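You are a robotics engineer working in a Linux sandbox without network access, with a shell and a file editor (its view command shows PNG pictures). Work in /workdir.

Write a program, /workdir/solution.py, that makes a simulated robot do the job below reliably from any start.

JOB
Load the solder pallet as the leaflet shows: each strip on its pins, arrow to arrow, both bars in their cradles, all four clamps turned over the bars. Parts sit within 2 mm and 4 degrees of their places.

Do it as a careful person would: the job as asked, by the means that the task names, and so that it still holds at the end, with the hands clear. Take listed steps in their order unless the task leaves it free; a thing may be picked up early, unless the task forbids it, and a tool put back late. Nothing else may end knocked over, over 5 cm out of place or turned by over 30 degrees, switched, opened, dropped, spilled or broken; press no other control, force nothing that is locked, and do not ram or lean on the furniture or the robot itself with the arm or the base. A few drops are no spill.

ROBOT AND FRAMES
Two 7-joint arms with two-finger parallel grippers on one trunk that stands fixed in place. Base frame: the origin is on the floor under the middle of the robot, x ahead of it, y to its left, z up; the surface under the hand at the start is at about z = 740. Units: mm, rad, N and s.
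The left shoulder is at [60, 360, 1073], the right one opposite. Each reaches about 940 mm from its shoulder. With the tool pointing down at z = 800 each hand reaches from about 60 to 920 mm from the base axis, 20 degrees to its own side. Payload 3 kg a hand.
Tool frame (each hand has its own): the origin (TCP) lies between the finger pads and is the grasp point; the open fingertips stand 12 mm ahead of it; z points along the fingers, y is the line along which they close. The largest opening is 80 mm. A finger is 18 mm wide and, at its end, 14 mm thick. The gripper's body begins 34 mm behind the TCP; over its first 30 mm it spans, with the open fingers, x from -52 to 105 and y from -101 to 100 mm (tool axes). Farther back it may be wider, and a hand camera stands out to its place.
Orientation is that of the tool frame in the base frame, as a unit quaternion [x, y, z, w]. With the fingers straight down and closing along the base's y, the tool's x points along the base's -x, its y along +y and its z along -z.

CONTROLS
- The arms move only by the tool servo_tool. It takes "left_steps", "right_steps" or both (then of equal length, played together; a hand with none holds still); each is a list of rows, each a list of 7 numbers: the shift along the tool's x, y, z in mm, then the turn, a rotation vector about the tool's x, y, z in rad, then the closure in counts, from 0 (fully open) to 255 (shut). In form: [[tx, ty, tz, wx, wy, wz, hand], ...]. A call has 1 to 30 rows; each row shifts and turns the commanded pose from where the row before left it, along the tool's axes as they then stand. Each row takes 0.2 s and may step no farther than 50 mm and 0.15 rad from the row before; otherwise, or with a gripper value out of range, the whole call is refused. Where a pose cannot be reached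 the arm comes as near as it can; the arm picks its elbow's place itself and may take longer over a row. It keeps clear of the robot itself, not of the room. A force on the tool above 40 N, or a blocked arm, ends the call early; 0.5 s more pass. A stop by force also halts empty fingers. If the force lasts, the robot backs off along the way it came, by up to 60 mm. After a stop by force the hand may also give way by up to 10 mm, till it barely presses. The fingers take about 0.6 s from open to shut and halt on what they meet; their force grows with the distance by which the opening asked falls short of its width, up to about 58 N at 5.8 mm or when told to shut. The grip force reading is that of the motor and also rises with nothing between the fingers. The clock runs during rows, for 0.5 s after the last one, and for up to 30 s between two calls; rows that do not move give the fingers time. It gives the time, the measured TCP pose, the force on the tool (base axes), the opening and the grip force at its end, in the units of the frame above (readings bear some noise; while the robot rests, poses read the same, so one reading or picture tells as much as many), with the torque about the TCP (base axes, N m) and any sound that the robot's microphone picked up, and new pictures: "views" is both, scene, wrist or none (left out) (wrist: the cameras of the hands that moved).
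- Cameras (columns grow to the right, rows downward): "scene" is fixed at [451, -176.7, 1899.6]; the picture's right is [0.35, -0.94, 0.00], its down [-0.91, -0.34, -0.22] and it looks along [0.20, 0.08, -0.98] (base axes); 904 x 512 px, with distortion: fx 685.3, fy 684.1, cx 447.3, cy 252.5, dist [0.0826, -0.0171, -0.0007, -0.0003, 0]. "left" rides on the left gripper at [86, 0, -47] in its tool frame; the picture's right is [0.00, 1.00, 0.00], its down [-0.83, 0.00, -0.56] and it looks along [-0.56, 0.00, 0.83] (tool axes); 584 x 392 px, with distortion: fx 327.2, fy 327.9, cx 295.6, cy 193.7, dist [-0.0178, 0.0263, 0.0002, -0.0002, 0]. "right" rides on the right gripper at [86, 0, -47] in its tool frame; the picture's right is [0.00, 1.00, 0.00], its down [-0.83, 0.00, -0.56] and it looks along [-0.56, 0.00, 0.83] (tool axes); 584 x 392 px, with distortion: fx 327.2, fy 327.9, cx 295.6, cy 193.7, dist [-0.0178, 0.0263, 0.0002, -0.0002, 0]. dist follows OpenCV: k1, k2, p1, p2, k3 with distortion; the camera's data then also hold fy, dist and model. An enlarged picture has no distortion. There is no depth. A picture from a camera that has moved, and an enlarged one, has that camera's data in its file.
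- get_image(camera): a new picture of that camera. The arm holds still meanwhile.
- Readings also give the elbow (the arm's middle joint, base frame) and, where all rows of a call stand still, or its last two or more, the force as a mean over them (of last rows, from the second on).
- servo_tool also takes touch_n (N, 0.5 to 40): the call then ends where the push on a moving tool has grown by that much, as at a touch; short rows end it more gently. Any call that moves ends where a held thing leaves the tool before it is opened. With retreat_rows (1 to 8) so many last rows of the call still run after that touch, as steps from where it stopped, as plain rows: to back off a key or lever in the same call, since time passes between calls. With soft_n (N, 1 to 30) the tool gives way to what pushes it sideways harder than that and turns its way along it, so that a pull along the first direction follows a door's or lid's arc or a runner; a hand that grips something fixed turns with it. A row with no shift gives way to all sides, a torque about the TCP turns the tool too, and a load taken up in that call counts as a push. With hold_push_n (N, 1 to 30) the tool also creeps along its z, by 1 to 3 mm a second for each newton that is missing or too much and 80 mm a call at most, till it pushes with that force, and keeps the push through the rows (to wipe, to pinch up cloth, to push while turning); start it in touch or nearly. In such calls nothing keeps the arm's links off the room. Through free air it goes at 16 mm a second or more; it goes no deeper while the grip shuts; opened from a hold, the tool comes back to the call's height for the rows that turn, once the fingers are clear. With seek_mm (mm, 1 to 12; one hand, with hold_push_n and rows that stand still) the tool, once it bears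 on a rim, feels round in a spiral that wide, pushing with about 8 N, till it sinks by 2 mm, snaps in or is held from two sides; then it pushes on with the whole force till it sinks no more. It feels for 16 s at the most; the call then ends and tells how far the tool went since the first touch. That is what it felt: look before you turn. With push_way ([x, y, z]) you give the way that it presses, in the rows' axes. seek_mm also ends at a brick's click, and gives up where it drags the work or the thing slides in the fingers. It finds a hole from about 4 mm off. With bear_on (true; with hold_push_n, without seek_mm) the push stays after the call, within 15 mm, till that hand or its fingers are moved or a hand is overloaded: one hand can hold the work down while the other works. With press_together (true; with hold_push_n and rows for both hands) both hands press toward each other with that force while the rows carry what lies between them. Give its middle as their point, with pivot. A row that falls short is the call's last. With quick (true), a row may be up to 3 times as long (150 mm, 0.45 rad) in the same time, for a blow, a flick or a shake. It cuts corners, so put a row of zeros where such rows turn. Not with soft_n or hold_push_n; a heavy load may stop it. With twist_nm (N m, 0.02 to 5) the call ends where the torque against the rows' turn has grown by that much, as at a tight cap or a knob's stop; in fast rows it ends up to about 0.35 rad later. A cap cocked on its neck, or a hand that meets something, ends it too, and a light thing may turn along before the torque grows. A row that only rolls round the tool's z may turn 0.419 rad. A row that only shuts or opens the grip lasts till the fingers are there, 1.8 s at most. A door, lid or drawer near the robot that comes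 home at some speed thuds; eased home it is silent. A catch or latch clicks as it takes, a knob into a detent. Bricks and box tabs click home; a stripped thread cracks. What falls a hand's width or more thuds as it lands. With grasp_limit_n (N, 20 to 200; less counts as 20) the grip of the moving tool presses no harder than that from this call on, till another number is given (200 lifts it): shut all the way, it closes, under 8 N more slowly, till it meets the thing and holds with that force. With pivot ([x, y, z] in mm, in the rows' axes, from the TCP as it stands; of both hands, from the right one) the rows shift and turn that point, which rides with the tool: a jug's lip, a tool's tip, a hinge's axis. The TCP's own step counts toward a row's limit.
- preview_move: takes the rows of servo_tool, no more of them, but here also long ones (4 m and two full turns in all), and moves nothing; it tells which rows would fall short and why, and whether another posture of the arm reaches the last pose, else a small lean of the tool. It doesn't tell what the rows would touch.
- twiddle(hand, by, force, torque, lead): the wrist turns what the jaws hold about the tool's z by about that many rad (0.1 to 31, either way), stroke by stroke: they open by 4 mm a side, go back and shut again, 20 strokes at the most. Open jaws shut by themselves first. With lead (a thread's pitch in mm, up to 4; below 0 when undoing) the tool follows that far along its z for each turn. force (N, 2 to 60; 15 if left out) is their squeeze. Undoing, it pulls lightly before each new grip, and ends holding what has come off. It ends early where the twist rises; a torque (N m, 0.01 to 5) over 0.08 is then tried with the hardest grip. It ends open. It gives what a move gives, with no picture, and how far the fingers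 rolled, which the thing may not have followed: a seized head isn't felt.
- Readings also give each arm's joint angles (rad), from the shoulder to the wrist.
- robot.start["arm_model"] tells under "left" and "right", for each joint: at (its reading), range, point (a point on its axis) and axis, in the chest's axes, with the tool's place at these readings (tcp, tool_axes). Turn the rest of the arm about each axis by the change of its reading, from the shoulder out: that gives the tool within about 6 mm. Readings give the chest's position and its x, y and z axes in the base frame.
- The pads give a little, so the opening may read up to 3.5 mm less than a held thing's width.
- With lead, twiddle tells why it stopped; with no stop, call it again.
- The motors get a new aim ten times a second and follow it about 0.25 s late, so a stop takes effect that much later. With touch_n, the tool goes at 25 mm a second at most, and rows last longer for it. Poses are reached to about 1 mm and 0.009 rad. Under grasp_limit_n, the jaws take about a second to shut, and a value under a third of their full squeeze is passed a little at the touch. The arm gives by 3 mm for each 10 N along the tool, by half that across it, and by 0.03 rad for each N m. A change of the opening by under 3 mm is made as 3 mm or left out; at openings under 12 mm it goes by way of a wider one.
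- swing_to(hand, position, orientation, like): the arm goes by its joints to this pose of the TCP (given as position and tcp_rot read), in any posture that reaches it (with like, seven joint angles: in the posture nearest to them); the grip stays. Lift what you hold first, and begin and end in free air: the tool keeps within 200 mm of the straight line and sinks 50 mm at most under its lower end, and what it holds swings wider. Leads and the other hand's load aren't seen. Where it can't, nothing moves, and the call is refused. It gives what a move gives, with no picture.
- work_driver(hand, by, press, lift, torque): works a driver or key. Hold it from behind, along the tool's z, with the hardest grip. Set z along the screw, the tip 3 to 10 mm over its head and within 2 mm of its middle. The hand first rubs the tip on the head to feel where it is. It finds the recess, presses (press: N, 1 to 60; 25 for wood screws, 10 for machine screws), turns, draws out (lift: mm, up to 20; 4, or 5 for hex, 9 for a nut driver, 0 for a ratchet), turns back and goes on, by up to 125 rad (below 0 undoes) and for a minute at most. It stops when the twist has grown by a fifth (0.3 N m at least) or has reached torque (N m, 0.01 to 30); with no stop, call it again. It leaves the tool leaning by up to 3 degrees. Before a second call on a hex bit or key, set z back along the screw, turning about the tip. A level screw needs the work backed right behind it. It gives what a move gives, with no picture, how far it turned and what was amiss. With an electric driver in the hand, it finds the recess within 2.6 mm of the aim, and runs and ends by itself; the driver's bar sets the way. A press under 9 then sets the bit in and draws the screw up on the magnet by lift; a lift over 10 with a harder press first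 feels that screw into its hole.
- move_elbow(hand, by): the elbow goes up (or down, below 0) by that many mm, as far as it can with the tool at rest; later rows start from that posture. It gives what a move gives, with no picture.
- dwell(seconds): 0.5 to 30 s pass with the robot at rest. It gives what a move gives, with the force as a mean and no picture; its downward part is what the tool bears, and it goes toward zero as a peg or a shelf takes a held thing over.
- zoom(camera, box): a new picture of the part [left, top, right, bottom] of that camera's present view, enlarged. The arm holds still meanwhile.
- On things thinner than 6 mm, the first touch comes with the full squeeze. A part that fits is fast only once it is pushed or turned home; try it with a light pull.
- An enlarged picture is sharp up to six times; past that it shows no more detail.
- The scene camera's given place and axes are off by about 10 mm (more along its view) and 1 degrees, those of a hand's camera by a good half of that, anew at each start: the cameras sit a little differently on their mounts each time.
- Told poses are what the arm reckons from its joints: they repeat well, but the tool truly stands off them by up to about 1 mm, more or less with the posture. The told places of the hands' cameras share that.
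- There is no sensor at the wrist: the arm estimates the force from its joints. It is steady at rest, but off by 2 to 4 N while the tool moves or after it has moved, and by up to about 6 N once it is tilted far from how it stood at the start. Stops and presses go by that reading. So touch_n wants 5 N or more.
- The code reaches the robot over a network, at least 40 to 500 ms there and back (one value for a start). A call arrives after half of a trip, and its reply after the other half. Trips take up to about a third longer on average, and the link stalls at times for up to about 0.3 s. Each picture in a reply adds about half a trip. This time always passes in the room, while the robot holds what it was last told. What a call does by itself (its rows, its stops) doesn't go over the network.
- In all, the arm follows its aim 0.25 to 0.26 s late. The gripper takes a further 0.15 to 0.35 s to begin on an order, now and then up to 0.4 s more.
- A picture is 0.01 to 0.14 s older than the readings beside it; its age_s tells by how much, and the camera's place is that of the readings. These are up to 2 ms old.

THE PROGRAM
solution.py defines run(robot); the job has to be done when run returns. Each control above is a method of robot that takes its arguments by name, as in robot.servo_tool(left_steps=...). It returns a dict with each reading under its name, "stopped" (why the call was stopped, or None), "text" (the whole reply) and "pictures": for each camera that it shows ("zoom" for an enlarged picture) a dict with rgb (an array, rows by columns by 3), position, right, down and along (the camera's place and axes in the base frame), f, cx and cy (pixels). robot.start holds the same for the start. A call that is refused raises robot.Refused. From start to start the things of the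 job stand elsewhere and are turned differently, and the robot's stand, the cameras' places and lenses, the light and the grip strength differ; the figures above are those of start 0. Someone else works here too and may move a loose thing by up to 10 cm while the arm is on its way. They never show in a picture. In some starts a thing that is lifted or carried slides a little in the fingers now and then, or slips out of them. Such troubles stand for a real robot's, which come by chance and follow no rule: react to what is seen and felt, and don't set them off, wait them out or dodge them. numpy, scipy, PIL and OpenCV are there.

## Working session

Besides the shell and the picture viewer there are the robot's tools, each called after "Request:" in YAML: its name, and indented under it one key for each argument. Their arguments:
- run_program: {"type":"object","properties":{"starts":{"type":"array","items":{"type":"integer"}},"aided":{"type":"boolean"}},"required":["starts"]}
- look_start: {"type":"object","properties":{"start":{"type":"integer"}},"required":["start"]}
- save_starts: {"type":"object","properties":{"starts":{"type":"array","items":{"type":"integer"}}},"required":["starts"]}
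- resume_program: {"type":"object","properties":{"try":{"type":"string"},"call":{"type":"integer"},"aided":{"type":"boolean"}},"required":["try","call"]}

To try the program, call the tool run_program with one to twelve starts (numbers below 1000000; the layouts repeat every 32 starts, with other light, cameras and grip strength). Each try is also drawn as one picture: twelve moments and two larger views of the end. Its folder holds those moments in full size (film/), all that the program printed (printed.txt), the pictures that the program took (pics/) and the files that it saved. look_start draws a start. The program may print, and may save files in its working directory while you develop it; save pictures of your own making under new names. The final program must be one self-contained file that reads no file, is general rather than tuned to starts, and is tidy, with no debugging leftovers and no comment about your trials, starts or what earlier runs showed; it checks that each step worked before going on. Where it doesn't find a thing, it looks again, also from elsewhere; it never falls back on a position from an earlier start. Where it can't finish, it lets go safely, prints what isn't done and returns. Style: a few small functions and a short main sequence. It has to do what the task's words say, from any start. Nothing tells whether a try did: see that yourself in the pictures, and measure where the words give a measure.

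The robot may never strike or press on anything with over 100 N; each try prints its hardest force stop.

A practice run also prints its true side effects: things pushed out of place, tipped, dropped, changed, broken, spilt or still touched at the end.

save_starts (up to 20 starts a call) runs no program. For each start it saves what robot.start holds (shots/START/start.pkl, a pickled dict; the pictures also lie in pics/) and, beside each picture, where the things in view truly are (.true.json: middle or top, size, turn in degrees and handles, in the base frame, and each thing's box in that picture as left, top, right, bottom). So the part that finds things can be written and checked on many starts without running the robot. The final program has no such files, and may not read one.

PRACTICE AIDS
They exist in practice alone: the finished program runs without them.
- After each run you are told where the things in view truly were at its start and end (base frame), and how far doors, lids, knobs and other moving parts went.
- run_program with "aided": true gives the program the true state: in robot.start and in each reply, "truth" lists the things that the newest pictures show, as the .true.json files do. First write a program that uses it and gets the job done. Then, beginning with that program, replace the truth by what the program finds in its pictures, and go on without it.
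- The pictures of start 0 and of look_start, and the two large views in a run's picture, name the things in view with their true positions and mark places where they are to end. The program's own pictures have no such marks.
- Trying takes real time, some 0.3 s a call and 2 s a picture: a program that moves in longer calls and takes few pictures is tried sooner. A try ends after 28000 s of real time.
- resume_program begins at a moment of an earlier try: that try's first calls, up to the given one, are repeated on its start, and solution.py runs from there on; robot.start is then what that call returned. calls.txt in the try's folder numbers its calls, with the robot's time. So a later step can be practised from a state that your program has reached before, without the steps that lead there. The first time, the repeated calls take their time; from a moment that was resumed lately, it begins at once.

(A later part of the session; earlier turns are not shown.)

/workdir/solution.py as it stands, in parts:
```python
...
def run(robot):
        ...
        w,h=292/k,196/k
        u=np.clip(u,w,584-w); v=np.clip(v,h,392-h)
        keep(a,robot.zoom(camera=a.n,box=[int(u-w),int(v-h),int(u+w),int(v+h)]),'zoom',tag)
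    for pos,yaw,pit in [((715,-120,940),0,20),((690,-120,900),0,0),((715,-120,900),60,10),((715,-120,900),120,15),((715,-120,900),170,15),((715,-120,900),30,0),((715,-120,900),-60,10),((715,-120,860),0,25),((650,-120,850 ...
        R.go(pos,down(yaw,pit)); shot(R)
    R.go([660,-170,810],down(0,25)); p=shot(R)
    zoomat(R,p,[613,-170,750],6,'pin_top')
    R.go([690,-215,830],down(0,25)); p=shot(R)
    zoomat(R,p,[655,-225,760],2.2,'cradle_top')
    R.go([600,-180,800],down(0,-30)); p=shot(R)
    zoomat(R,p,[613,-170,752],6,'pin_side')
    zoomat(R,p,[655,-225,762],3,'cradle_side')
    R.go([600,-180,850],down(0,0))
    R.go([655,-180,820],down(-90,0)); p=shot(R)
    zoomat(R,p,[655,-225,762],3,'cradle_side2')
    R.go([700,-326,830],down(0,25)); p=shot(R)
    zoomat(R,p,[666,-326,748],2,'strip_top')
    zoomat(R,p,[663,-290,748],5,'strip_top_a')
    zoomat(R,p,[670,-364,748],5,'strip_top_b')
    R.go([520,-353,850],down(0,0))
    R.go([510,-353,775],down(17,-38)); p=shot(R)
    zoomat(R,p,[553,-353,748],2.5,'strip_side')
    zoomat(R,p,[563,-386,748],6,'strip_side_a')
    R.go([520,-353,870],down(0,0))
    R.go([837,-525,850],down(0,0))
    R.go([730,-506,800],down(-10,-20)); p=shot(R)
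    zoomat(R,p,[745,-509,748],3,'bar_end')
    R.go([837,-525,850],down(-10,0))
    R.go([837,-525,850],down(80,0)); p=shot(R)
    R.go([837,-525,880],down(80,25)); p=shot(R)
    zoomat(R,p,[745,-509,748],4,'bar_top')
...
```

Request:
run_program:
  starts: [0]

```text
start 0: the program ran to its end; ended at 79 s after 66 calls; force stops 0; side effects: none; picture: runs/006_start0/film.png
truly, at the start (base frame, mm): green socket strip middle [684.0, 104.0, 748.0], turned -136.0 degrees; green socket strip middle [801.0, -393.0, 748.0], turned 52.0 degrees; green socket strip middle [540.0, 86.0, 748.0], turned -175.0 degrees; blue socket strip middle [666.0, -326.0, 748.0], turned 5.0 degrees; blue socket strip middle [830.0, 77.0, 748.0], turned 123.0 degrees; blue socket strip middle [553.0, -353.0, 748.0], turned -163.0 degrees; hold-down bar middle [659.0, 230.0, 749.0], turned 33.0 degrees; hold-down bar middle [837.0, -525.0, 749.0], turned 170.0 degrees; front right turn clamp middle [658.0, -239.0, 774.0], turned to 0.0 degrees (shut 0.0, open 90.0); black solder pallet middle [715.0, -120.0, 752.0], turned -90.0 degrees; back right turn clamp middle [778.0, -239.0, 774.0], turned to 0.0 degrees (shut 0.0, open 90.0); front left turn clamp middle [658.0, -1.0, 774.0], turned to 0.0 degrees (shut 0.0, open 90.0); back left turn clamp middle [778.0, -1.0, 774.0], turned to 0.0 degrees (shut 0.0, open 90.0); leaflet middle [1017.0, -111.0, 873.0], turned -90.0 degrees
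truly, at the end (base frame, mm): green socket strip middle [684.0, 104.0, 748.0], turned -136.0 degrees; green socket strip middle [801.0, -393.0, 748.0], turned 52.0 degrees; green socket strip middle [540.0, 86.0, 748.0], turned -175.0 degrees; blue socket strip middle [666.0, -326.0, 748.0], turned 5.0 degrees; blue socket strip middle [830.0, 77.0, 748.0], turned 123.0 degrees; blue socket strip middle [553.0, -353.0, 748.0], turned -163.0 degrees; hold-down bar middle [659.0, 230.0, 749.0], turned 33.0 degrees; hold-down bar middle [837.0, -525.0, 749.0], turned 170.0 degrees; front left turn clamp middle [658.0, -1.0, 774.0], turned to 0.0 degrees (shut 0.0, open 90.0); black solder pallet middle [715.0, -120.0, 752.0], turned -90.0 degrees; back left turn clamp middle [778.0, -1.0, 774.0], turned to 0.0 degrees (shut 0.0, open 90.0); front right turn clamp middle [658.0, -239.0, 774.0], turned to 0.0 degrees (shut 0.0, open 90.0); back right turn clamp middle [778.0, -239.0, 774.0], turned to 0.0 degrees (shut 0.0, open 90.0); leaflet middle [1017.0, -111.0, 873.0], turned -90.0 degrees
truly, parts that move: front right turn clamp turns from 0 (shut) to 90 (open) degrees: 0 at the start, 0 to 0 on the way, 0 at the end; back right turn clamp turns from 0 (shut) to 90 (open) degrees: 0 at the start, 0 to 0 on the way, 0 at the end; front left turn clamp turns from 0 (shut) to 90 (open) degrees: 0 at the start, 0 to 0 on the way, 0 at the end; back left turn clamp turns from 0 (shut) to 90 (open) degrees: 0 at the start, 0 to 0 on the way, 0 at the end
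.843, 0.616, -0.524, 2.379, -0.246, -0.274, 0.723]
right go [ 600. -180.  850.] -> [ 599.4 -178.8  849.5] None [1.1, -0.6, -1.3] 80.1 32.4 [0.182, 0.407, 0.14, 2.155, -0.106, 0.578, 0.403]
right go [ 655. -180.  820.] -> [ 655.2 -180.   819.7] None [1.4, -0.2, -0.5] 80.1 35.5 [0.447, 0.592, -0.155, 1.934, 0.152, 0.625, 1.763]
right go [ 700. -326.  830.] -> [ 700.1 -326.2  830.7] None [-0.2, -1.0, -1.8] 80.1 38.9 [-0.026, 0.855, 0.103, 1.36, -0.061, 1.368, 0.084]
right go [ 520. -353.  850.] -> [ 519.6 -352.6  851. ] None [3.0, -0.8, -1.5] 80.1 41.6 [-0.103, 0.171, 0.112, 2.532, -0.035, 0.442, 0.044]
right go [ 510. -353.  775.] -> [ 511.3 -353.3  774. ] None [0.8, -0.1, -0.6] 80.1 45.5 [1.056, 0.634, -0.89, 2.539, 2.489, 0.667, -2.314]
right go [ 520. -353.  870.] -> [ 519.5 -352.4  870.7] None [0.7, -0.7, -2.1] 80.1 48.0 [1.323, 0.401, -1.23, 2.498, 0.693, 0.616, -0.475]
right go [ 837. -525.  850.] -> [ 837.6 -525.6  848.3] None [0.1, -1.5, -0.2] 80.1 51.0 [0.103, 1.267, -0.737, 0.792, 0.735, 1.276, -0.421]
right go [ 730. -506.  800.] -> [ 729.5 -506.4  800.7] None [1.8, -1.3, -1.8] 80.1 52.6 [0.457, 0.904, -0.682, 1.801, 1.192, 0.463, -0.812]
right go [ 837. -525.  850.] -> [ 836.5 -525.2  847.7] None [1.2, -0.8, 0.0] 80.1 54.6 [0.115, 1.269, -0.763, 0.805, 0.763, 1.278, -0.255]
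right go [ 837. -525.  850.] -> [ 837.3 -524.6  852. ] None [-1.1, -2.0, -1.2] 80.1 57.7 [0.058, 1.22, -0.604, 0.806, 0.599, 1.248, -1.792]
right go [ 837. -525.  880.] -> [ 835.5 -525.9  877.8] None [2.1, -1.3, -1.6] 80.1 60.1 [0.237, 1.258, -0.808, 0.831, 0.339, 1.241, -1.606]
right go [ 550. -500. 1000.] -> [ 550.3 -499.  1000.7] None [1.1, -0.9, 0.1] 80.1 63.4 [1.292, 0.538, -1.651, 2.257, 0.641, 1.033, -0.738]
left go [660. -90. 940.] -> [656.6 -81.2 943.1] None [-0.8, 1.8, 0.7] 80.1 66.3 [0.52, 1.182, 0.213, 0.496, 0.003, 1.749, 0.63]
left go [660. -90. 900.] -> [659.5 -89.9 900.3] None [0.0, 0.8, 0.6] 80.1 67.9 [0.541, 0.833, 0.152, 1.262, -0.133, 1.061, 0.705]
left go [660. -90. 900.] -> [660.3 -90.2 898.8] None [-0.3, 0.6, -0.1] 80.1 70.1 [0.55, 0.841, 0.082, 1.248, 0.127, 1.072, 1.419]
left go [660. -90. 900.] -> [660.3 -89.7 900.2] None [0.2, 1.7, 0.7] 80.1 73.8 [0.52, 1.002, 0.264, 0.946, -0.29, 1.389, -0.291]
left go [660. -90. 900.] -> [660.3 -90.  900.5] None [0.0, 2.4, 0.3] 80.1 76.3 [0.485, 0.888, 0.333, 1.194, -0.562, 1.19, -1.15]
left go [660. -90. 860.] -> [659.5 -89.6 887.1] None [0.2, 2.5, 1.3] 80.1 78.4 [0.648, 1.276, 0.162, 0.457, -0.316, 1.689, -0.66]
```

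```bash
cd /workdir; head -14 runs/006_start0/printed.txt; python3 - <<'E'
import pickle,cv2,numpy as np
P=pickle.load(open('runs/006_start0/pics.pkl','rb'))
Z=[p for p in P if p['tag']!='cal']
ims=[]
for p in Z:
    i=np.clip(p['rgb'].astype(float)*1.5,0,255).astype(np.uint8)[::-1,::-1,::-1].copy(); i=cv2.resize(i,(584,392)); cv2.putText(i,p['tag']+str(p['rgb'].shape),(4,14),0,0.5,(0,255,255),1); ims.append(i)
while len(ims)%3: ims.append(ims[0]*0)
cv2.imwrite('pics/m.png',np.vstack([np.hstack(ims[i:i+3]) for i in range(0,len(ims),3)]))
E
```

```text
right go [ 715. -120.  940.] -> [ 714.9 -120.   939.4] None [0.2, -2.1, -2.7] 80.1 1.7 [0.246, 0.855, 0.124, 1.075, 0.019, 1.543, 0.337]
right go [ 690. -120.  900.] -> [ 690.1 -120.1  901.2] None [1.2, -0.9, -1.5] 80.1 3.1 [0.286, 0.574, 0.089, 1.7, -0.063, 0.873, 0.405]
right go [ 715. -120.  900.] -> [ 715.2 -120.6  899.3] None [1.3, -0.6, -1.1] 80.1 5.6 [0.213, 0.738, 0.216, 1.415, -0.272, 1.155, -0.536]
right go [ 715. -120.  900.] -> [ 714.9 -119.8  900.1] None [-0.5, -1.2, -2.2] 80.1 8.1 [0.148, 0.66, 0.311, 1.602, -0.569, 0.946, -1.354]
right go [ 715. -120.  900.] -> [ 714.4 -118.9  899.4] None [1.5, -1.1, -1.2] 80.1 10.3 [-0.059, 0.625, 0.478, 1.768, -0.665, 0.668, -2.161]
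right go [ 715. -120.  900.] -> [ 715.7 -120.1  900.1] None [0.7, -1.7, -2.5] 80.1 14.8 [0.216, 0.653, 0.161, 1.576, -0.113, 0.927, -0.105]
right go [ 715. -120.  900.] -> [ 714.3 -120.8  900.4] None [1.7, -0.9, -1.0] 80.1 18.1 [0.347, 0.661, -0.038, 1.546, 0.23, 0.983, 1.227]
right go [ 715. -120.  860.] -> [ 715.8 -120.3  859.7] None [0.9, -0.1, 0.0] 80.1 20.5 [0.251, 1.051, 0.117, 0.932, 0.033, 1.574, 0.323]
right go [ 650. -120.  850.] -> [ 650.  -119.4  850.6] None [0.7, -2.4, -1.0] 80.1 22.6 [0.515, 0.508, -0.141, 2.105, -0.298, 0.22, 0.682]
right go [ 660. -170.  810.] -> [ 659.7 -169.5  809.6] None [-0.2, -1.4, -0.7] 80.1 24.7 [0.176, 0.84, 0.126, 1.454, 0.028, 1.272, 0.267]
right go [ 690. -215.  830.] -> [ 689.6 -215.5  829.6] None [1.7, -2.4, -0.9] 80.1 26.3 [0.127, 0.866, 0.101, 1.346, 0.012, 1.361, 0.206]
right go [ 600. -180.  800.] -> [ 599.9 -180.6  799.9] None [0.5, -0.3, -1.7] 80.1 29.6 [0.843, 0.616, -0.524, 2.379, -0.246, -0.274, 0.723]
right go [ 600. -180.  850.] -> [ 599.4 -178.8  849.5] None [1.1, -0.6, -1.3] 80.1 32.4 [0.182, 0.407, 0.14, 2.155, -0.106, 0.578, 0.403]
right go [ 655. -180.  820.] -> [ 655.2 -180.   819.7] None [1.4, -0.2, -0.5] 80.1 35.5 [0.447, 0.592, -0.155, 1.934, 0.152, 0.625, 1.763]
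```

View /workdir/pics/m.png

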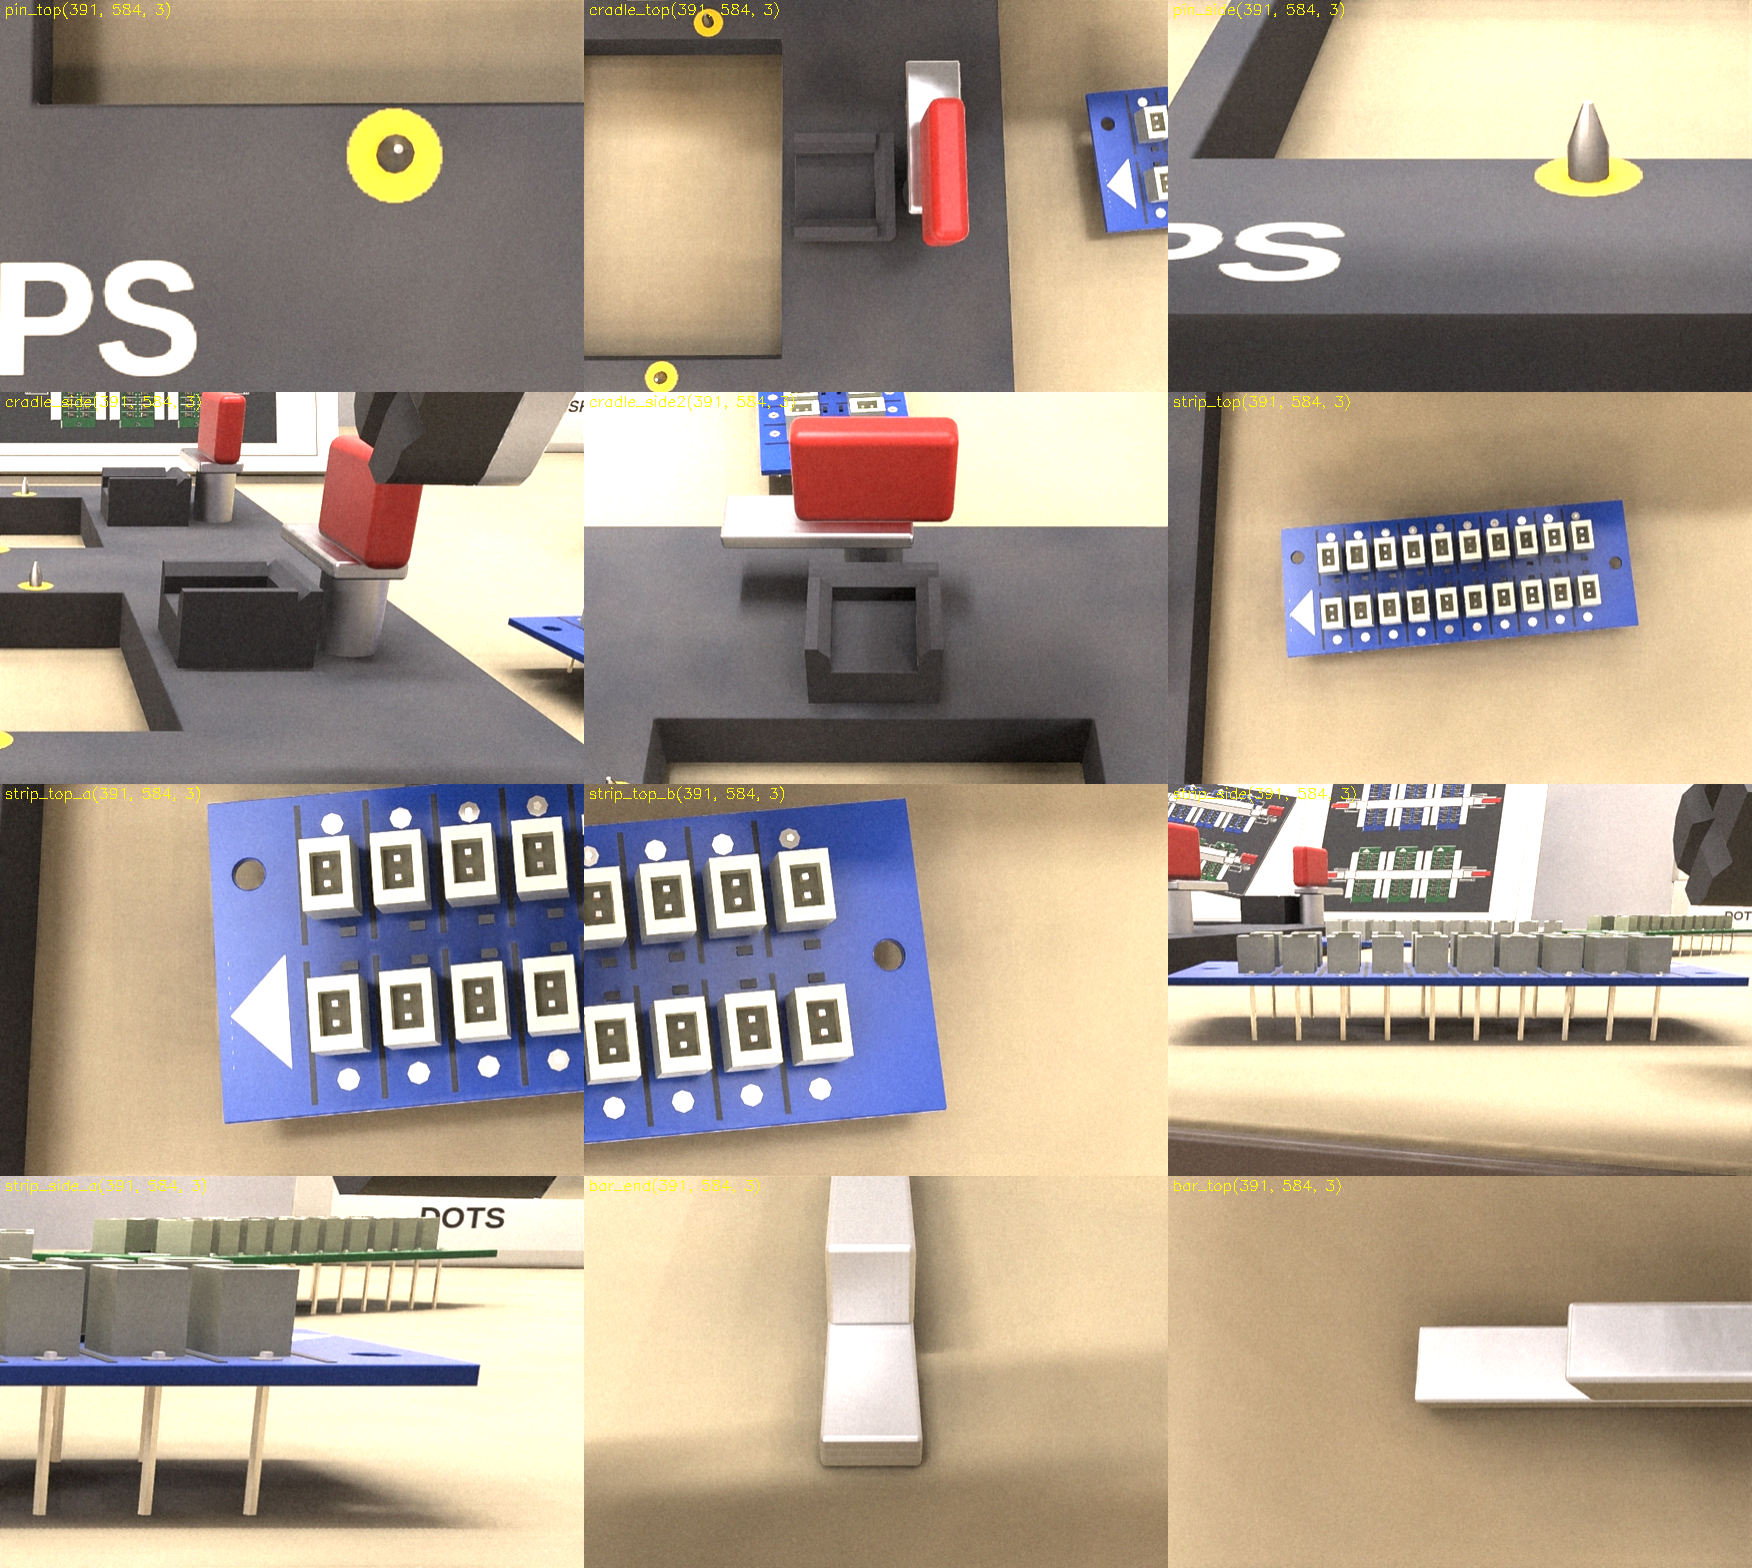

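```bash
cd /workdir; cat > ba_dev.py <<'E'
import pickle,cv2,numpy as np
from scipy.spatial.transform import Rotation as Rot
from scipy.optimize import least_squares
P=pickle.load(open('runs/006_start0/pics.pkl','rb'))
def cam(p,c):
    M=np.array([p['right'],p['down'],p['along']]).T
    u,_,vt=np.linalg.svd(M); M=u@vt
    return M@Rot.from_rotvec(c[3:6]).as_matrix(), p['position']+M@c[:3]
def proj(p,c,X):
    M,o=cam(p,c); d=(np.atleast_2d(X)-o)@M
    x,y=d[:,0]/d[:,2],d[:,1]/d[:,2]
    k=p.get('dist',np.zeros(5)); r=x*x+y*y; s=1+k[0]*r+k[1]*r*r
    xd=x*s+2*k[2]*x*y+k[3]*(r+2*x*x); yd=y*s+k[2]*(r+2*y*y)+2*k[3]*x*y
    return np.c_[p['f']*xd+p['cx'],p.get('fy',p['f'])*yd+p['cy']]
def rings(p):
    a=p['rgb'].astype(np.float32); r,g,b=a[...,0],a[...,1],a[...,2]
    y=(np.minimum(r,g*1.2)-b*1.6)
    m=((y>30)&(g>0.6*r)&(r>g)).astype(np.uint8)
    m=cv2.morphologyEx(m,cv2.MORPH_CLOSE,np.ones((3,3)))
    out=[]
    for c in cv2.findContours(m,cv2.RETR_EXTERNAL,cv2.CHAIN_APPROX_NONE)[0]:
        h=cv2.convexHull(c); M=cv2.moments(h)
        x,yy,w,hh=cv2.boundingRect(c)
        if 10<M['m00']<2000 and x>0 and yy>0 and x+w<584 and yy+hh<391: out.append((M['m10']/M['m00'],M['m01']/M['m00']))
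    return np.array(out)
X0=np.array([(715+r+dx,-120+c+dy,750) for r in(-60,60) for c in (-52,0,52) for dx,dy in((-41,0),(41,-8))],float)
if __name__=='__main__':
  res={}
  for hand in ('right','left'):
    obs=[]
    V=[p for p in P if p['tag']=='cal' and p['hand']==hand]
    for p in V:
        R=rings(p)
        if len(R)<4: continue
        U=proj(p,np.zeros(6),X0)
        D=np.linalg.norm(U[:,None]-R[None],axis=2)
        for i in range(12):
            j=D[i].argmin()
            if D[i,j]<32 and D[:,j].argmin()==i: obs.append((p,i,R[j]))
    def f(v):
        return np.concatenate([proj(p,v[:6],v[6:].reshape(-1,3)[i])[0]-u for p,i,u in obs])
    s=least_squares(f,np.r_[np.zeros(6),X0.ravel()],loss='soft_l1',x_scale='jac')
    print(hand,len(obs),s.x[:3].round(2),np.degrees(s.x[3:6]).round(2),np.median(abs(s.fun)),s.fun.std())
    print((s.x[6:].reshape(-1,3)-[715,-120,0]).round(2))
    res[hand]=s.x[:6]
    r=s.fun.reshape(-1,2)
    for p in V:
        k=[i for i,o in enumerate(obs) if o[0] is p]
        if k: print(len(k),np.median(r[k],0).round(2),r[k].std(0).round(2))
  pickle.dump(res,open('cal0.pkl','wb'))
E
python3 ba_dev.py
```

```text
right 123 [  0.68  -0.37 -10.91] [ 0.54 -0.32  0.13] 0.1665679925892931 0.38988497241523884
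[[-1.0231e+02 -5.7880e+01  7.5171e+02]
 [-1.8370e+01 -6.6990e+01  7.5154e+02]
 [-1.0228e+02  7.0000e-02  7.5154e+02]
 [-1.8300e+01 -8.9800e+00  7.5143e+02]
 [-1.0220e+02  5.8130e+01  7.5123e+02]
 [-1.8400e+01  4.9140e+01  7.5149e+02]
 [ 1.7810e+01 -5.7910e+01  7.5151e+02]
 [ 1.0178e+02 -6.7210e+01  7.5117e+02]
 [ 1.7940e+01  1.0000e-01  7.5144e+02]
 [ 1.0175e+02 -9.0800e+00  7.5125e+02]
 [ 1.7980e+01  5.8100e+01  7.5119e+02]
 [ 1.0187e+02  4.9110e+01  7.5105e+02]]
12 [-0.11 -0.17] [0.12 0.12]
12 [-0.04  0.1 ] [0.12 0.17]
12 [0.04 0.23] [0.18 0.16]
12 [ 0.17 -0.51] [0.2  0.14]
12 [-0.27  0.17] [0.18 0.27]
10 [ 0.04 -0.14] [0.17 0.15]
12 [0.2 0. ] [0.16 0.15]
11 [-0.06 -0.04] [0.12 0.17]
12 [-0.06  0.08] [0.2  0.19]
6 [1.6  0.09] [0.91 0.94]
6 [-0.4   0.14] [0.14 0.17]
6 [-0.37 -0.03] [0.5  0.16]
left 71 [ 4.69 -0.64 -0.47] [ 0.04  0.45 -0.52] 0.22535748393033828 0.40469784271903
[[-100.06  -55.53  756.01]
 [ -18.68  -63.88  756.1 ]
 [-100.29    0.97  756.5 ]
 [ -18.76   -7.62  755.6 ]
 [-100.58   57.15  756.55]
 [ -19.29   48.76  756.18]
 [  16.61  -55.08  755.93]
 [  98.3   -63.7   755.92]
 [  16.14    1.36  756.16]
 [  97.9    -7.17  755.94]
 [  15.97   57.67  755.99]
 [  97.25   49.36  756.44]]
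12 [-0.35  0.27] [0.18 0.15]
12 [-0.15  0.36] [0.18 0.22]
12 [ 0.44 -0.04] [0.2  0.13]
12 [-0.28 -0.9 ] [0.16 0.16]
12 [ 0.27 -0.1 ] [0.23 0.16]
11 [-0.01  0.16] [0.11 0.09]
```

```bash
cd /workdir; cat > meas_dev.py <<'E'
from ba_dev import *
c=pickle.load(open('cal0.pkl','rb'))['right']
Z={p['tag']:p for p in P if p['tag']!='cal'}
order=[p['tag'] for p in P if p['tag']!='cal']
def ray(tag,u,v):
    i=order.index(tag); u-=584*(i%3); v-=392*(i//3)
    u=583-u; v=(391-v)*391/392
    p=Z[tag]; M,o=cam(p,c); return o,M@np.array([(u-p['cx'])/p['f'],(v-p['cy'])/p['f'],1])
def on(tag,u,v,ax,val):
    o,d=ray(tag,u,v); return (o+d*(val-o[ax])/d[ax])
def tri(*a):
    A=np.zeros((3,3));b=np.zeros(3)
    for x in a:
        o,d=ray(*x); d/=np.linalg.norm(d); N=np.eye(3)-np.outer(d,d); A+=N;b+=N@o
    return np.linalg.solve(A,b)
O=np.array([715,-120,0])
pr=lambda n,x:print(n,(x-O).round(2))
b=on('pin_side',1588,176,2,751.4); pr('pin base',b); pr('tip',on('pin_side',1588,102,0,b[0])); pr('shoulder',on('pin_side',1567,148,0,b[0])); pr('shoulder',on('pin_side',1609,148,0,b[0]))
pr('tipw',on('pin_side',1583,103,0,b[0]));pr('tipw',on('pin_side',1593,103,0,b[0]))
pr('ringL',on('pin_top',347,155,2,751.4));pr('ringR',on('pin_top',442,155,2,751.4));pr('win',on('pin_top',35,103,2,751.4))
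pr('front edge',on('pin_side',1588,314,2,751.4))
for n,u,v in [('win',782,39),('win',782,357),('edge',998,3),('edge',1014,388)]: pr(n,on('cradle_top',u,v,2,751.4))
pr('tongue corner',tri(('cradle_top',906,61),('cradle_side2',722,538),('cradle_side',283,523)))
pr('tongue corner2',tri(('cradle_top',959,61),('cradle_side2',726,497)))
pr('tongue back',tri(('cradle_top',909,213),('cradle_side2',913,538),('cradle_side',334,568)))
pr('wing top a',tri(('cradle_top',945,99),('cradle_side2',793,425)))
pr('wing top b',tri(('cradle_top',949,244),('cradle_side2',957,425)))
pr('wing w',on('cradle_top',929,170,2,787));pr('wing w',on('cradle_top',966,170,2,787))
pr('cradle top inner near',tri(('cradle_top',795,240),('cradle_side2',943,650),('cradle_side',180,597)))
pr('cradle top inner far',tri(('cradle_top',795,134),('cradle_side2',806,650),('cradle_side',160,563)))
pr('cradle floor near',tri(('cradle_top',794,224),('cradle_side2',918,673)))
pr('cradle floor far',tri(('cradle_top',794,152),('cradle_side2',831,673)))
pr('cradle floor end',tri(('cradle_top',873,152),('cradle_side2',834,608)))
pr('cradle base',on('cradle_side',180,668,2,751.4));pr('cradle base',on('cradle_side',314,668,2,751.4))
print('strip')
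for z in (750.6,):
  C=[on('strip_top_a',207,805,2,z),on('strip_top_a',225,1123,2,z),on('strip_top_b',906,799,2,z),on('strip_top_b',946,1109,2,z)]
  m=np.mean(C,0); ax=(C[0]+C[1]-C[2]-C[3]); ax/=np.linalg.norm(ax); ay=np.cross([0,0,1],ax)
  print(m,np.degrees(np.arctan2(ax[1],ax[0])))
  loc=lambda x:np.round([(x-m)@ax,(x-m)@ay],2)
  print([loc(x) for x in C])
  for n,t,u,v in [('hole','strip_top_a',248,874),('holeedge','strip_top_a',231,874),('holeedge','strip_top_a',265.5,874),('hole','strip_top_b',889,954),('tip','strip_top_a',231,1016),('base','strip_top_a',286,955),('base','strip_top_a',292,1069),('pad','strip_top_a',332,824),('pad','strip_top_a',348,1079),('pad','strip_top_b',820,1088)]: print(n,loc(on(t,u,v,2,z)))
  for n,t,u,v in [('s','strip_top_a',299,839),('s','strip_top_a',349,836),('s','strip_top_a',302,907),('s','strip_top_a',309,977),('s','strip_top_a',313,1049),('s','strip_top_b',830,848),('s','strip_top_b',853,1050)]: print(n,loc(on(t,u,v,2,756)))
o,d=ray('strip_side_a',250,1514); foot=o+d*(740-o[2])/d[2]; print(foot)
for n,u,v in [('under',470,1385),('top',470,1365),('sock',290,1270)]:
  print(n,on('strip_side_a',u,v,0,546 if n!='sock' else 549.5))
print('bar')
for n,t,u,v,z in [('e','bar_top',1421,1327,744),('e','bar_top',1415,1400,744),('r','bar_top',1569,1304,759),('r','bar_top',1566,1381,759),('e','bar_end',821,1438,744),('e','bar_end',921,1438,744),('r','bar_end',828,1248,759),('r','bar_end',915,1248,759),('foot','bar_end',823,1465,740),('rb','bar_end',831,1323,744)]:
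  x=on(t,u,v,2,z)-[837,-525,0]; a=np.radians(170); print(n,np.round([x[0]*np.cos(a)+x[1]*np.sin(a),-x[0]*np.sin(a)+x[1]*np.cos(a)],2))
E
python3 meas_dev.py
```

```text
pin base [-100.32  -57.92  751.4 ]
tip [-100.32  -57.96  756.69]
shoulder [-100.32  -56.53  753.42]
shoulder [-100.32  -59.35  753.42]
tipw [-100.32  -57.63  756.62]
tipw [-100.32  -58.3   756.62]
ringL [-102.03  -54.34  751.4 ]
ringR [-102.07  -61.47  751.4 ]
win [-98.   -30.89 751.4 ]
front edge [-121.06  -58.24  751.4 ]
win [-22.52 -84.59 751.4 ]
win [-98.08 -84.88 751.4 ]
edge [ -13.48 -137.69  751.4 ]
edge [-105.24 -137.5   751.4 ]
tongue corner [ -33.81 -112.91  767.58]
tongue corner2 [ -33.59 -124.47  767.13]
tongue back [ -67.25 -112.84  767.08]
wing top a [ -47.24 -118.    784.88]
wing top b [ -74.56 -118.02  784.78]
wing w [ -61.54 -114.21  787.  ]
wing w [ -61.57 -121.13  787.  ]
cradle top inner near [-72.12 -88.19 763.75]
cradle top inner far [-49.19 -88.22 763.88]
cradle floor near [-68.18 -87.94 759.08]
cradle floor far [-52.74 -87.81 759.45]
cradle floor end [ -52.66 -105.79  757.88]
cradle base [-70.08 -89.24 751.4 ]
cradle base [ -70.08 -111.2   751.4 ]
strip
[ 665.98421655 -326.05543301  750.6       ] 94.98363262383856
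[array([ 45.86, -16.81]), array([45.73, 16.81]), array([-45.87, -16.82]), array([-45.72,  16.82])]
hole [41.94 -9.  ]
holeedge [43.73 -9.16]
holeedge [40.11 -8.83]
hole [-41.85  -0.11]
tip [44.53  5.83]
base [38.46 -0.04]
base [38.54 11.9 ]
pad [ 32.79 -13.58]
pad [32.83 13.46]
pad [-32.76  13.41]
s [ 35.35 -11.06]
s [ 30.23 -10.91]
s [35.46 -3.99]
s [35.19  3.23]
s [35.23 10.54]
s [-35.67 -10.96]
s [-35.43  10.25]
[ 549.66010909 -387.82102683  740.        ]
under [ 546.        -400.3095589  749.4107788]
top [ 546.         -400.14557553  750.65734234]
sock [ 549.5        -388.70784116  756.22295271]
bar
e [106.24  -6.8 ]
e [106.46   6.42]
r [75.02 -6.19]
r [74.91  6.9 ]
e [105.75  -7.2 ]
e [105.77   6.54]
r [77.12 -6.79]
r [77.11  6.43]
foot [106.57  -7.01]
rb [73.11 -6.8 ]
```

```bash
cd /workdir; grep -h -o '{"name": "sealed[^}]*}' shots/5/pics/*.true.json | head -1; cat > base_dev.py <<'E'
import numpy as np, cv2, pickle
from scipy.spatial.transform import Rotation as Rot
DOWN=Rot.from_quat([0,1,0,0])
def down(yaw, pitch=0):
    return Rot.from_euler('z', yaw, degrees=True)*DOWN*Rot.from_euler('y', pitch, degrees=True)
pics=[]
class Arm:
    def __init__(s, robot, name):
        s.r, s.n = robot, name
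        s.side = 1 if name=='left' else -1
        s.grip = 0
        s.take(robot.start)
    def take(s, rep):
        s.rep = rep
        s.p = np.array(rep[s.n+'_position'], float)
        s.R = Rot.from_quat(rep[s.n+'_tcp_rot'])
    def split(s,p,R):
        z=R.apply([0,0,1]); ax=np.cross([0,0,-1],z); n=np.linalg.norm(ax)
        tilt=ax/max(n,1e-9)*np.arctan2(n,-z[2])
        f=(Rot.from_rotvec(-tilt)*R).apply([-1,0,0])
        mid=np.arctan2(p[1]-360*s.side,p[0]-60)-s.side*np.pi/4
        return np.r_[p,tilt[:2],mid+(np.arctan2(f[1],f[0])-mid+np.pi)%(2*np.pi)-np.pi]
    def go(s, p, R=None, width=None, step=45, still=0, **kw):
        R = s.R if R is None else R
        if width is not None: s.grip = 255*(1-width/80)
        a,b=s.split(s.p,s.R),s.split(np.array(p,float),R)
        n = int(max(1, np.ceil(np.linalg.norm((b-a)[:3])/step), np.ceil(np.linalg.norm((b-a)[3:])/0.13)))
        Q=[(q[:3],Rot.from_rotvec([q[3],q[4],0])*Rot.from_rotvec([0,0,q[5]])*DOWN) for q in np.linspace(a,b,n+1)]
        rows=[[*R0.inv().apply(p1-p0),*(R0.inv()*R1).as_rotvec(),s.grip] for (p0,R0),(p1,R1) in zip(Q,Q[1:])]
        rows+=[[0]*6+[s.grip]]*still
        s.rows(rows,**kw)
        print('   err',(s.p-p).round(2),np.degrees((s.R*R.inv()).as_rotvec()).round(2))
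        return s.rep
    def rows(s,rows,**kw):
        rows=[[float(v) for v in r] for r in rows]
        for i in range(0,len(rows),30):
            rep = s.r.servo_tool(**{s.n+'_steps': rows[i:i+30]}, **kw)
        s.take(rep)
        print(s.n, s.p, rep['stopped'], 'F',rep[s.n+'_force'],'T',rep[s.n+'_wrist_torque'], 'w',rep[s.n+'_width'],rep[s.n+'_finger_force'], rep['clock'], rep.get('sound',''))
        return rep
    def jaws(s,width,**kw):
        s.grip = 255*(1-width/80)
        return s.rows([[0]*6+[s.grip]],**kw)
    def shot(s,tag=''):
        r=s.r.get_image(camera=s.n); p=dict(r['pictures'][s.n]); p.update(tcp=s.p.copy(),quat=s.R.as_quat(),hand=s.n,tag=tag,truth=r.get('truth')); pics.append(p)
        pickle.dump(pics,open('pics.pkl','wb'))
        return p
E
cat base_dev.py > solution.py; cat >> solution.py <<'E'
def run(robot):
    L, R = Arm(robot,'left'), Arm(robot,'right')
    R.go([666,-326,830],down(95),width=36); R.shot('pre')
    print('zero rows'); R.rows([[0]*6+[R.grip]]); R.rows([[0]*6+[R.grip]])
    print('small'); 
    for d in (0.3,0.3,0.3,-0.3,-0.3,-0.3): R.rows([[d,0,0,0,0,0,R.grip]])
    for i in range(3): R.go([666,-326,780],down(95))
    R.go([666,-326,763.8],down(95),step=8)
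    R.go([666,-326,763.8],down(95),step=8)
    print(R.jaws(0)['text']); R.shot('held')
    R.go([666,-326,815],down(95),step=20); R.shot('lifted')
    R.go([775,-120,815],down(0))
    R.go([775,-120,786],down(0)); R.go([775,-120,786],down(0)); R.shot('hover')
    R.go([775,-120,773],down(0)); R.go([775,-120,773],down(0)); R.shot('low')
    for z in (770,768,766,764.5): R.go([775,-120,z],down(0),step=2)
    R.shot('seated'); R.jaws(32); R.go([775,-120,830],down(0),width=32);R.jaws(80);  R.shot('after')
    print('clamp')
    R.go([655,-239,830],down(0),width=25); R.shot('clamp')
    R.go([655,-239,785],down(0),step=15); R.jaws(0,grasp_limit_n=25)
    for a in range(15,100,15): R.go([655,-239,785],down(a))
    R.go([655,-239,785],down(95))
    R.jaws(25); R.go([655,-239,840]); R.shot('clamp2')
    print('drag')
    R.go([801,-393,830],down(178,25),width=0); R.shot('drag0')
    R.go([806,-393,780],down(178,25))
    R.go([806,-393,762],down(178,25),step=3,touch_n=6)
    p=R.p.copy(); R.go(p+[-30,0,-1],step=8);R.go(p+[-60,-20,-1],step=8); R.go(R.p+[0,0,50]); R.shot('drag1')
    R.go([800,-518,830],down(170,25)); R.go([800,-518,783],down(170,25))
    R.go([800,-518,762],down(170,25),step=3,touch_n=6)
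    p=R.p.copy(); R.go(p+[-30,0,-1],step=8);R.go(p+[-60,-20,-1],step=8); R.go(R.p+[0,0,50]); R.shot('drag2')
E
```

```text
{"name": "sealed lead carton", "centre": [742.0, 766.0, 1000.0], "size": [520.0, 400.0, 400.0], "yaw": -87.0, "tilt": 0, "foot_top_z": [800.0, 1200.0], "box": [394, 88, 599, 398]}
```

Request:
run_program:
  starts: [0]
  aided: true

```text
start 0: the program ran to its end; ended at 72 s after 64 calls; force stops 0; side effects: none; picture: runs/007_start0/film.png
truly, at the start (base frame, mm): green socket strip middle [684.0, 104.0, 748.0], turned -136.0 degrees; green socket strip middle [801.0, -393.0, 748.0], turned 52.0 degrees; green socket strip middle [540.0, 86.0, 748.0], turned -175.0 degrees; blue socket strip middle [666.0, -326.0, 748.0], turned 5.0 degrees; blue socket strip middle [830.0, 77.0, 748.0], turned 123.0 degrees; blue socket strip middle [553.0, -353.0, 748.0], turned -163.0 degrees; hold-down bar middle [659.0, 230.0, 749.0], turned 33.0 degrees; hold-down bar middle [837.0, -525.0, 749.0], turned 170.0 degrees; front right turn clamp middle [658.0, -239.0, 774.0], turned to 0.0 degrees (shut 0.0, open 90.0); black solder pallet middle [715.0, -120.0, 752.0], turned -90.0 degrees; back right turn clamp middle [778.0, -239.0, 774.0], turned to 0.0 degrees (shut 0.0, open 90.0); front left turn clamp middle [658.0, -1.0, 774.0], turned to 0.0 degrees (shut 0.0, open 90.0); back left turn clamp middle [778.0, -1.0, 774.0], turned to 0.0 degrees (shut 0.0, open 90.0); leaflet middle [1017.0, -111.0, 873.0], turned -90.0 degrees
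truly, at the end (base frame, mm): green socket strip middle [684.0, 104.0, 748.0], turned -136.0 degrees; green socket strip middle [780.0, -401.0, 748.0], turned 53.0 degrees; green socket strip middle [540.0, 86.0, 748.0], turned -175.0 degrees; blue socket strip middle [775.0, -118.0, 751.0], turned -90.0 degrees; blue socket strip middle [830.0, 77.0, 748.0], turned 123.0 degrees; blue socket strip middle [553.0, -353.0, 748.0], turned -163.0 degrees; hold-down bar middle [659.0, 230.0, 749.0], turned 33.0 degrees; hold-down bar middle [797.0, -540.0, 749.0], turned 173.0 degrees; back right turn clamp middle [778.0, -237.0, 774.0], turned to 0.0 degrees (shut 0.0, open 90.0); front right turn clamp middle [655.0, -235.0, 774.0], turned to 90.0 degrees (shut 0.0, open 90.0); white stock box middle [1060.0, -552.0, 758.0], turned -90.0 degrees; white stock box middle [1063.0, -450.0, 794.0], turned -87.0 degrees; white stock box middle [1060.0, -450.0, 758.0], turned -93.0 degrees; front left turn clamp middle [657.0, 0.0, 774.0], turned to 0.0 degrees (shut 0.0, open 90.0); black solder pallet middle [715.0, -119.0, 752.0], turned -90.0 degrees
truly, parts that move: front right turn clamp turns from 0 (shut) to 90 (open) degrees: 0 at the start, 0 to 90 on the way, 90 at the end; back right turn clamp turns from 0 (shut) to 90 (open) degrees: 0 at the start, 0 to 0 on the way, 0 at the end; front left turn clamp turns from 0 (shut) to 90 (open) degrees: 0 at the start, 0 to 0 on the way, 0 at the end; back left turn clamp turns from 0 (shut) to 90 (open) degrees: 0 at the start, 0 to 0 on the way, 0 at the end
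.0 23.3 47.4 
   err [ 0.6 -0.3  0.9] [ 0.02  0.16 -0.11]
right [ 655.  -238.7  785.9] None F [-0.1, -7.6, 9.0] T [0.12, 0.31, -0.27] w 7.0 23.6 48.6 
   err [0.  0.3 0.9] [-0.08 -0.08  0.08]
right [ 655.  -238.5  785.7] None F [2.0, -7.1, 13.0] T [0.2, 0.26, -0.53] w 8.1 24.4 50.1 
   err [0.  0.5 0.7] [-0.07 -0.25 -0.54]
right [ 655.  -238.5  785.7] None F [2.4, -1.1, -0.9] T [0.07, 0.43, -0.05] w 24.9 0.1 51.7 
right [ 652.7 -236.8  832.3] None F [3.1, -0.2, -1.8] T [0.16, 0.28, -0.06] w 24.9 0.2 52.8 
   err [-2.3  2.2 -7.7] [-0.09  0.24  1.22]
drag
right [ 801.6 -392.4  828.8] None F [1.5, 1.1, -2.2] T [-0.12, 0.22, -0.26] w 0.0 34.7 56.1 
   err [ 0.6  0.6 -1.2] [0.4  0.4  0.21]
right [ 806.4 -392.5  782. ] None F [1.8, 0.3, -1.6] T [-0.11, 0.26, -0.16] w 0.0 35.0 57.3 
   err [0.4 0.5 2. ] [-0.28 -0.29  0.06]
right [ 806.1 -393.6  771.1] stopped in row 5 (right hand): the force on the tool changed by as much as was asked; the commanded pose now lies on the row's line, as far along as the tool got F [0.4, 0.8, -0.1] T [-0.17, 0.12, -0.24] w 0.0 34.8 59.1 
   err [ 0.1 -0.6  9.1] [-0.14 -0.18 -0.03]
right [ 775.8 -393.1  770.9] None F [1.6, -0.2, -0.6] T [0.0, 0.28, -0.15] w 0.0 34.7 60.5 
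   err [-0.3  0.5  0.8] [-0.03 -0.11  0.11]
right [ 746.1 -413.9  768.8] None F [0.9, -0.7, 0.0] T [-0.06, 0.47, -0.04] w 0.0 34.7 62.2 
   err [ 0.  -0.3 -1.3] [ 0.03 -0.   -0.11]
right [ 746.  -414.5  818.8] None F [0.4, -1.4, -0.5] T [0.02, 0.21, -0.07] w 0.0 34.4 63.2 
   err [-0.1 -0.6  0. ] [ 0.    0.11 -0.  ]
right [ 800.5 -517.8  829.9] None F [-0.7, 0.3, -2.4] T [-0.02, -0.06, -0.13] w 0.0 35.0 64.7 
   err [ 0.5  0.2 -0.1] [ 0.38  0.38 -0.03]
right [ 799.5 -518.   783.2] None F [0.2, -0.8, -1.5] T [0.09, 0.17, -0.24] w 0.0 34.9 65.8 
   err [-0.5  0.   0.2] [-0.41 -0.36  0.05]
right [ 800.7 -518.7  773.6] stopped in row 7 (right hand): the force on the tool changed by as much as was asked; the commanded pose now lies on the row's line, as far along as the tool got F [0.9, -0.4, -1.9] T [-0.15, 0.3, -0.12] w 0.0 34.5 67.9 
   err [ 0.7 -0.7 11.6] [ 0.11 -0.07 -0.08]
right [ 770.4 -518.4  773.6] None F [2.1, -0.4, -0.3] T [-0.05, 0.24, -0.22] w 0.0 34.6 69.3 
   err [-0.3  0.3  1. ] [-0.02 -0.22  0.  ]
right [ 741.3 -537.1  773.9] None F [3.3, -1.1, 3.9] T [0.04, 0.3, -0.27] w 0.0 34.2 71.0 
   err [0.6 1.6 1.3] [0. 0. 0.]
right [ 740.  -538.1  822. ] None F [0.4, -2.0, -3.5] T [0.1, -0.14, -0.12] w 0.0 34.0 72.0 
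   err [-1.3 -1.  -1.9] [ 0.01  0.11 -0.  ]
```

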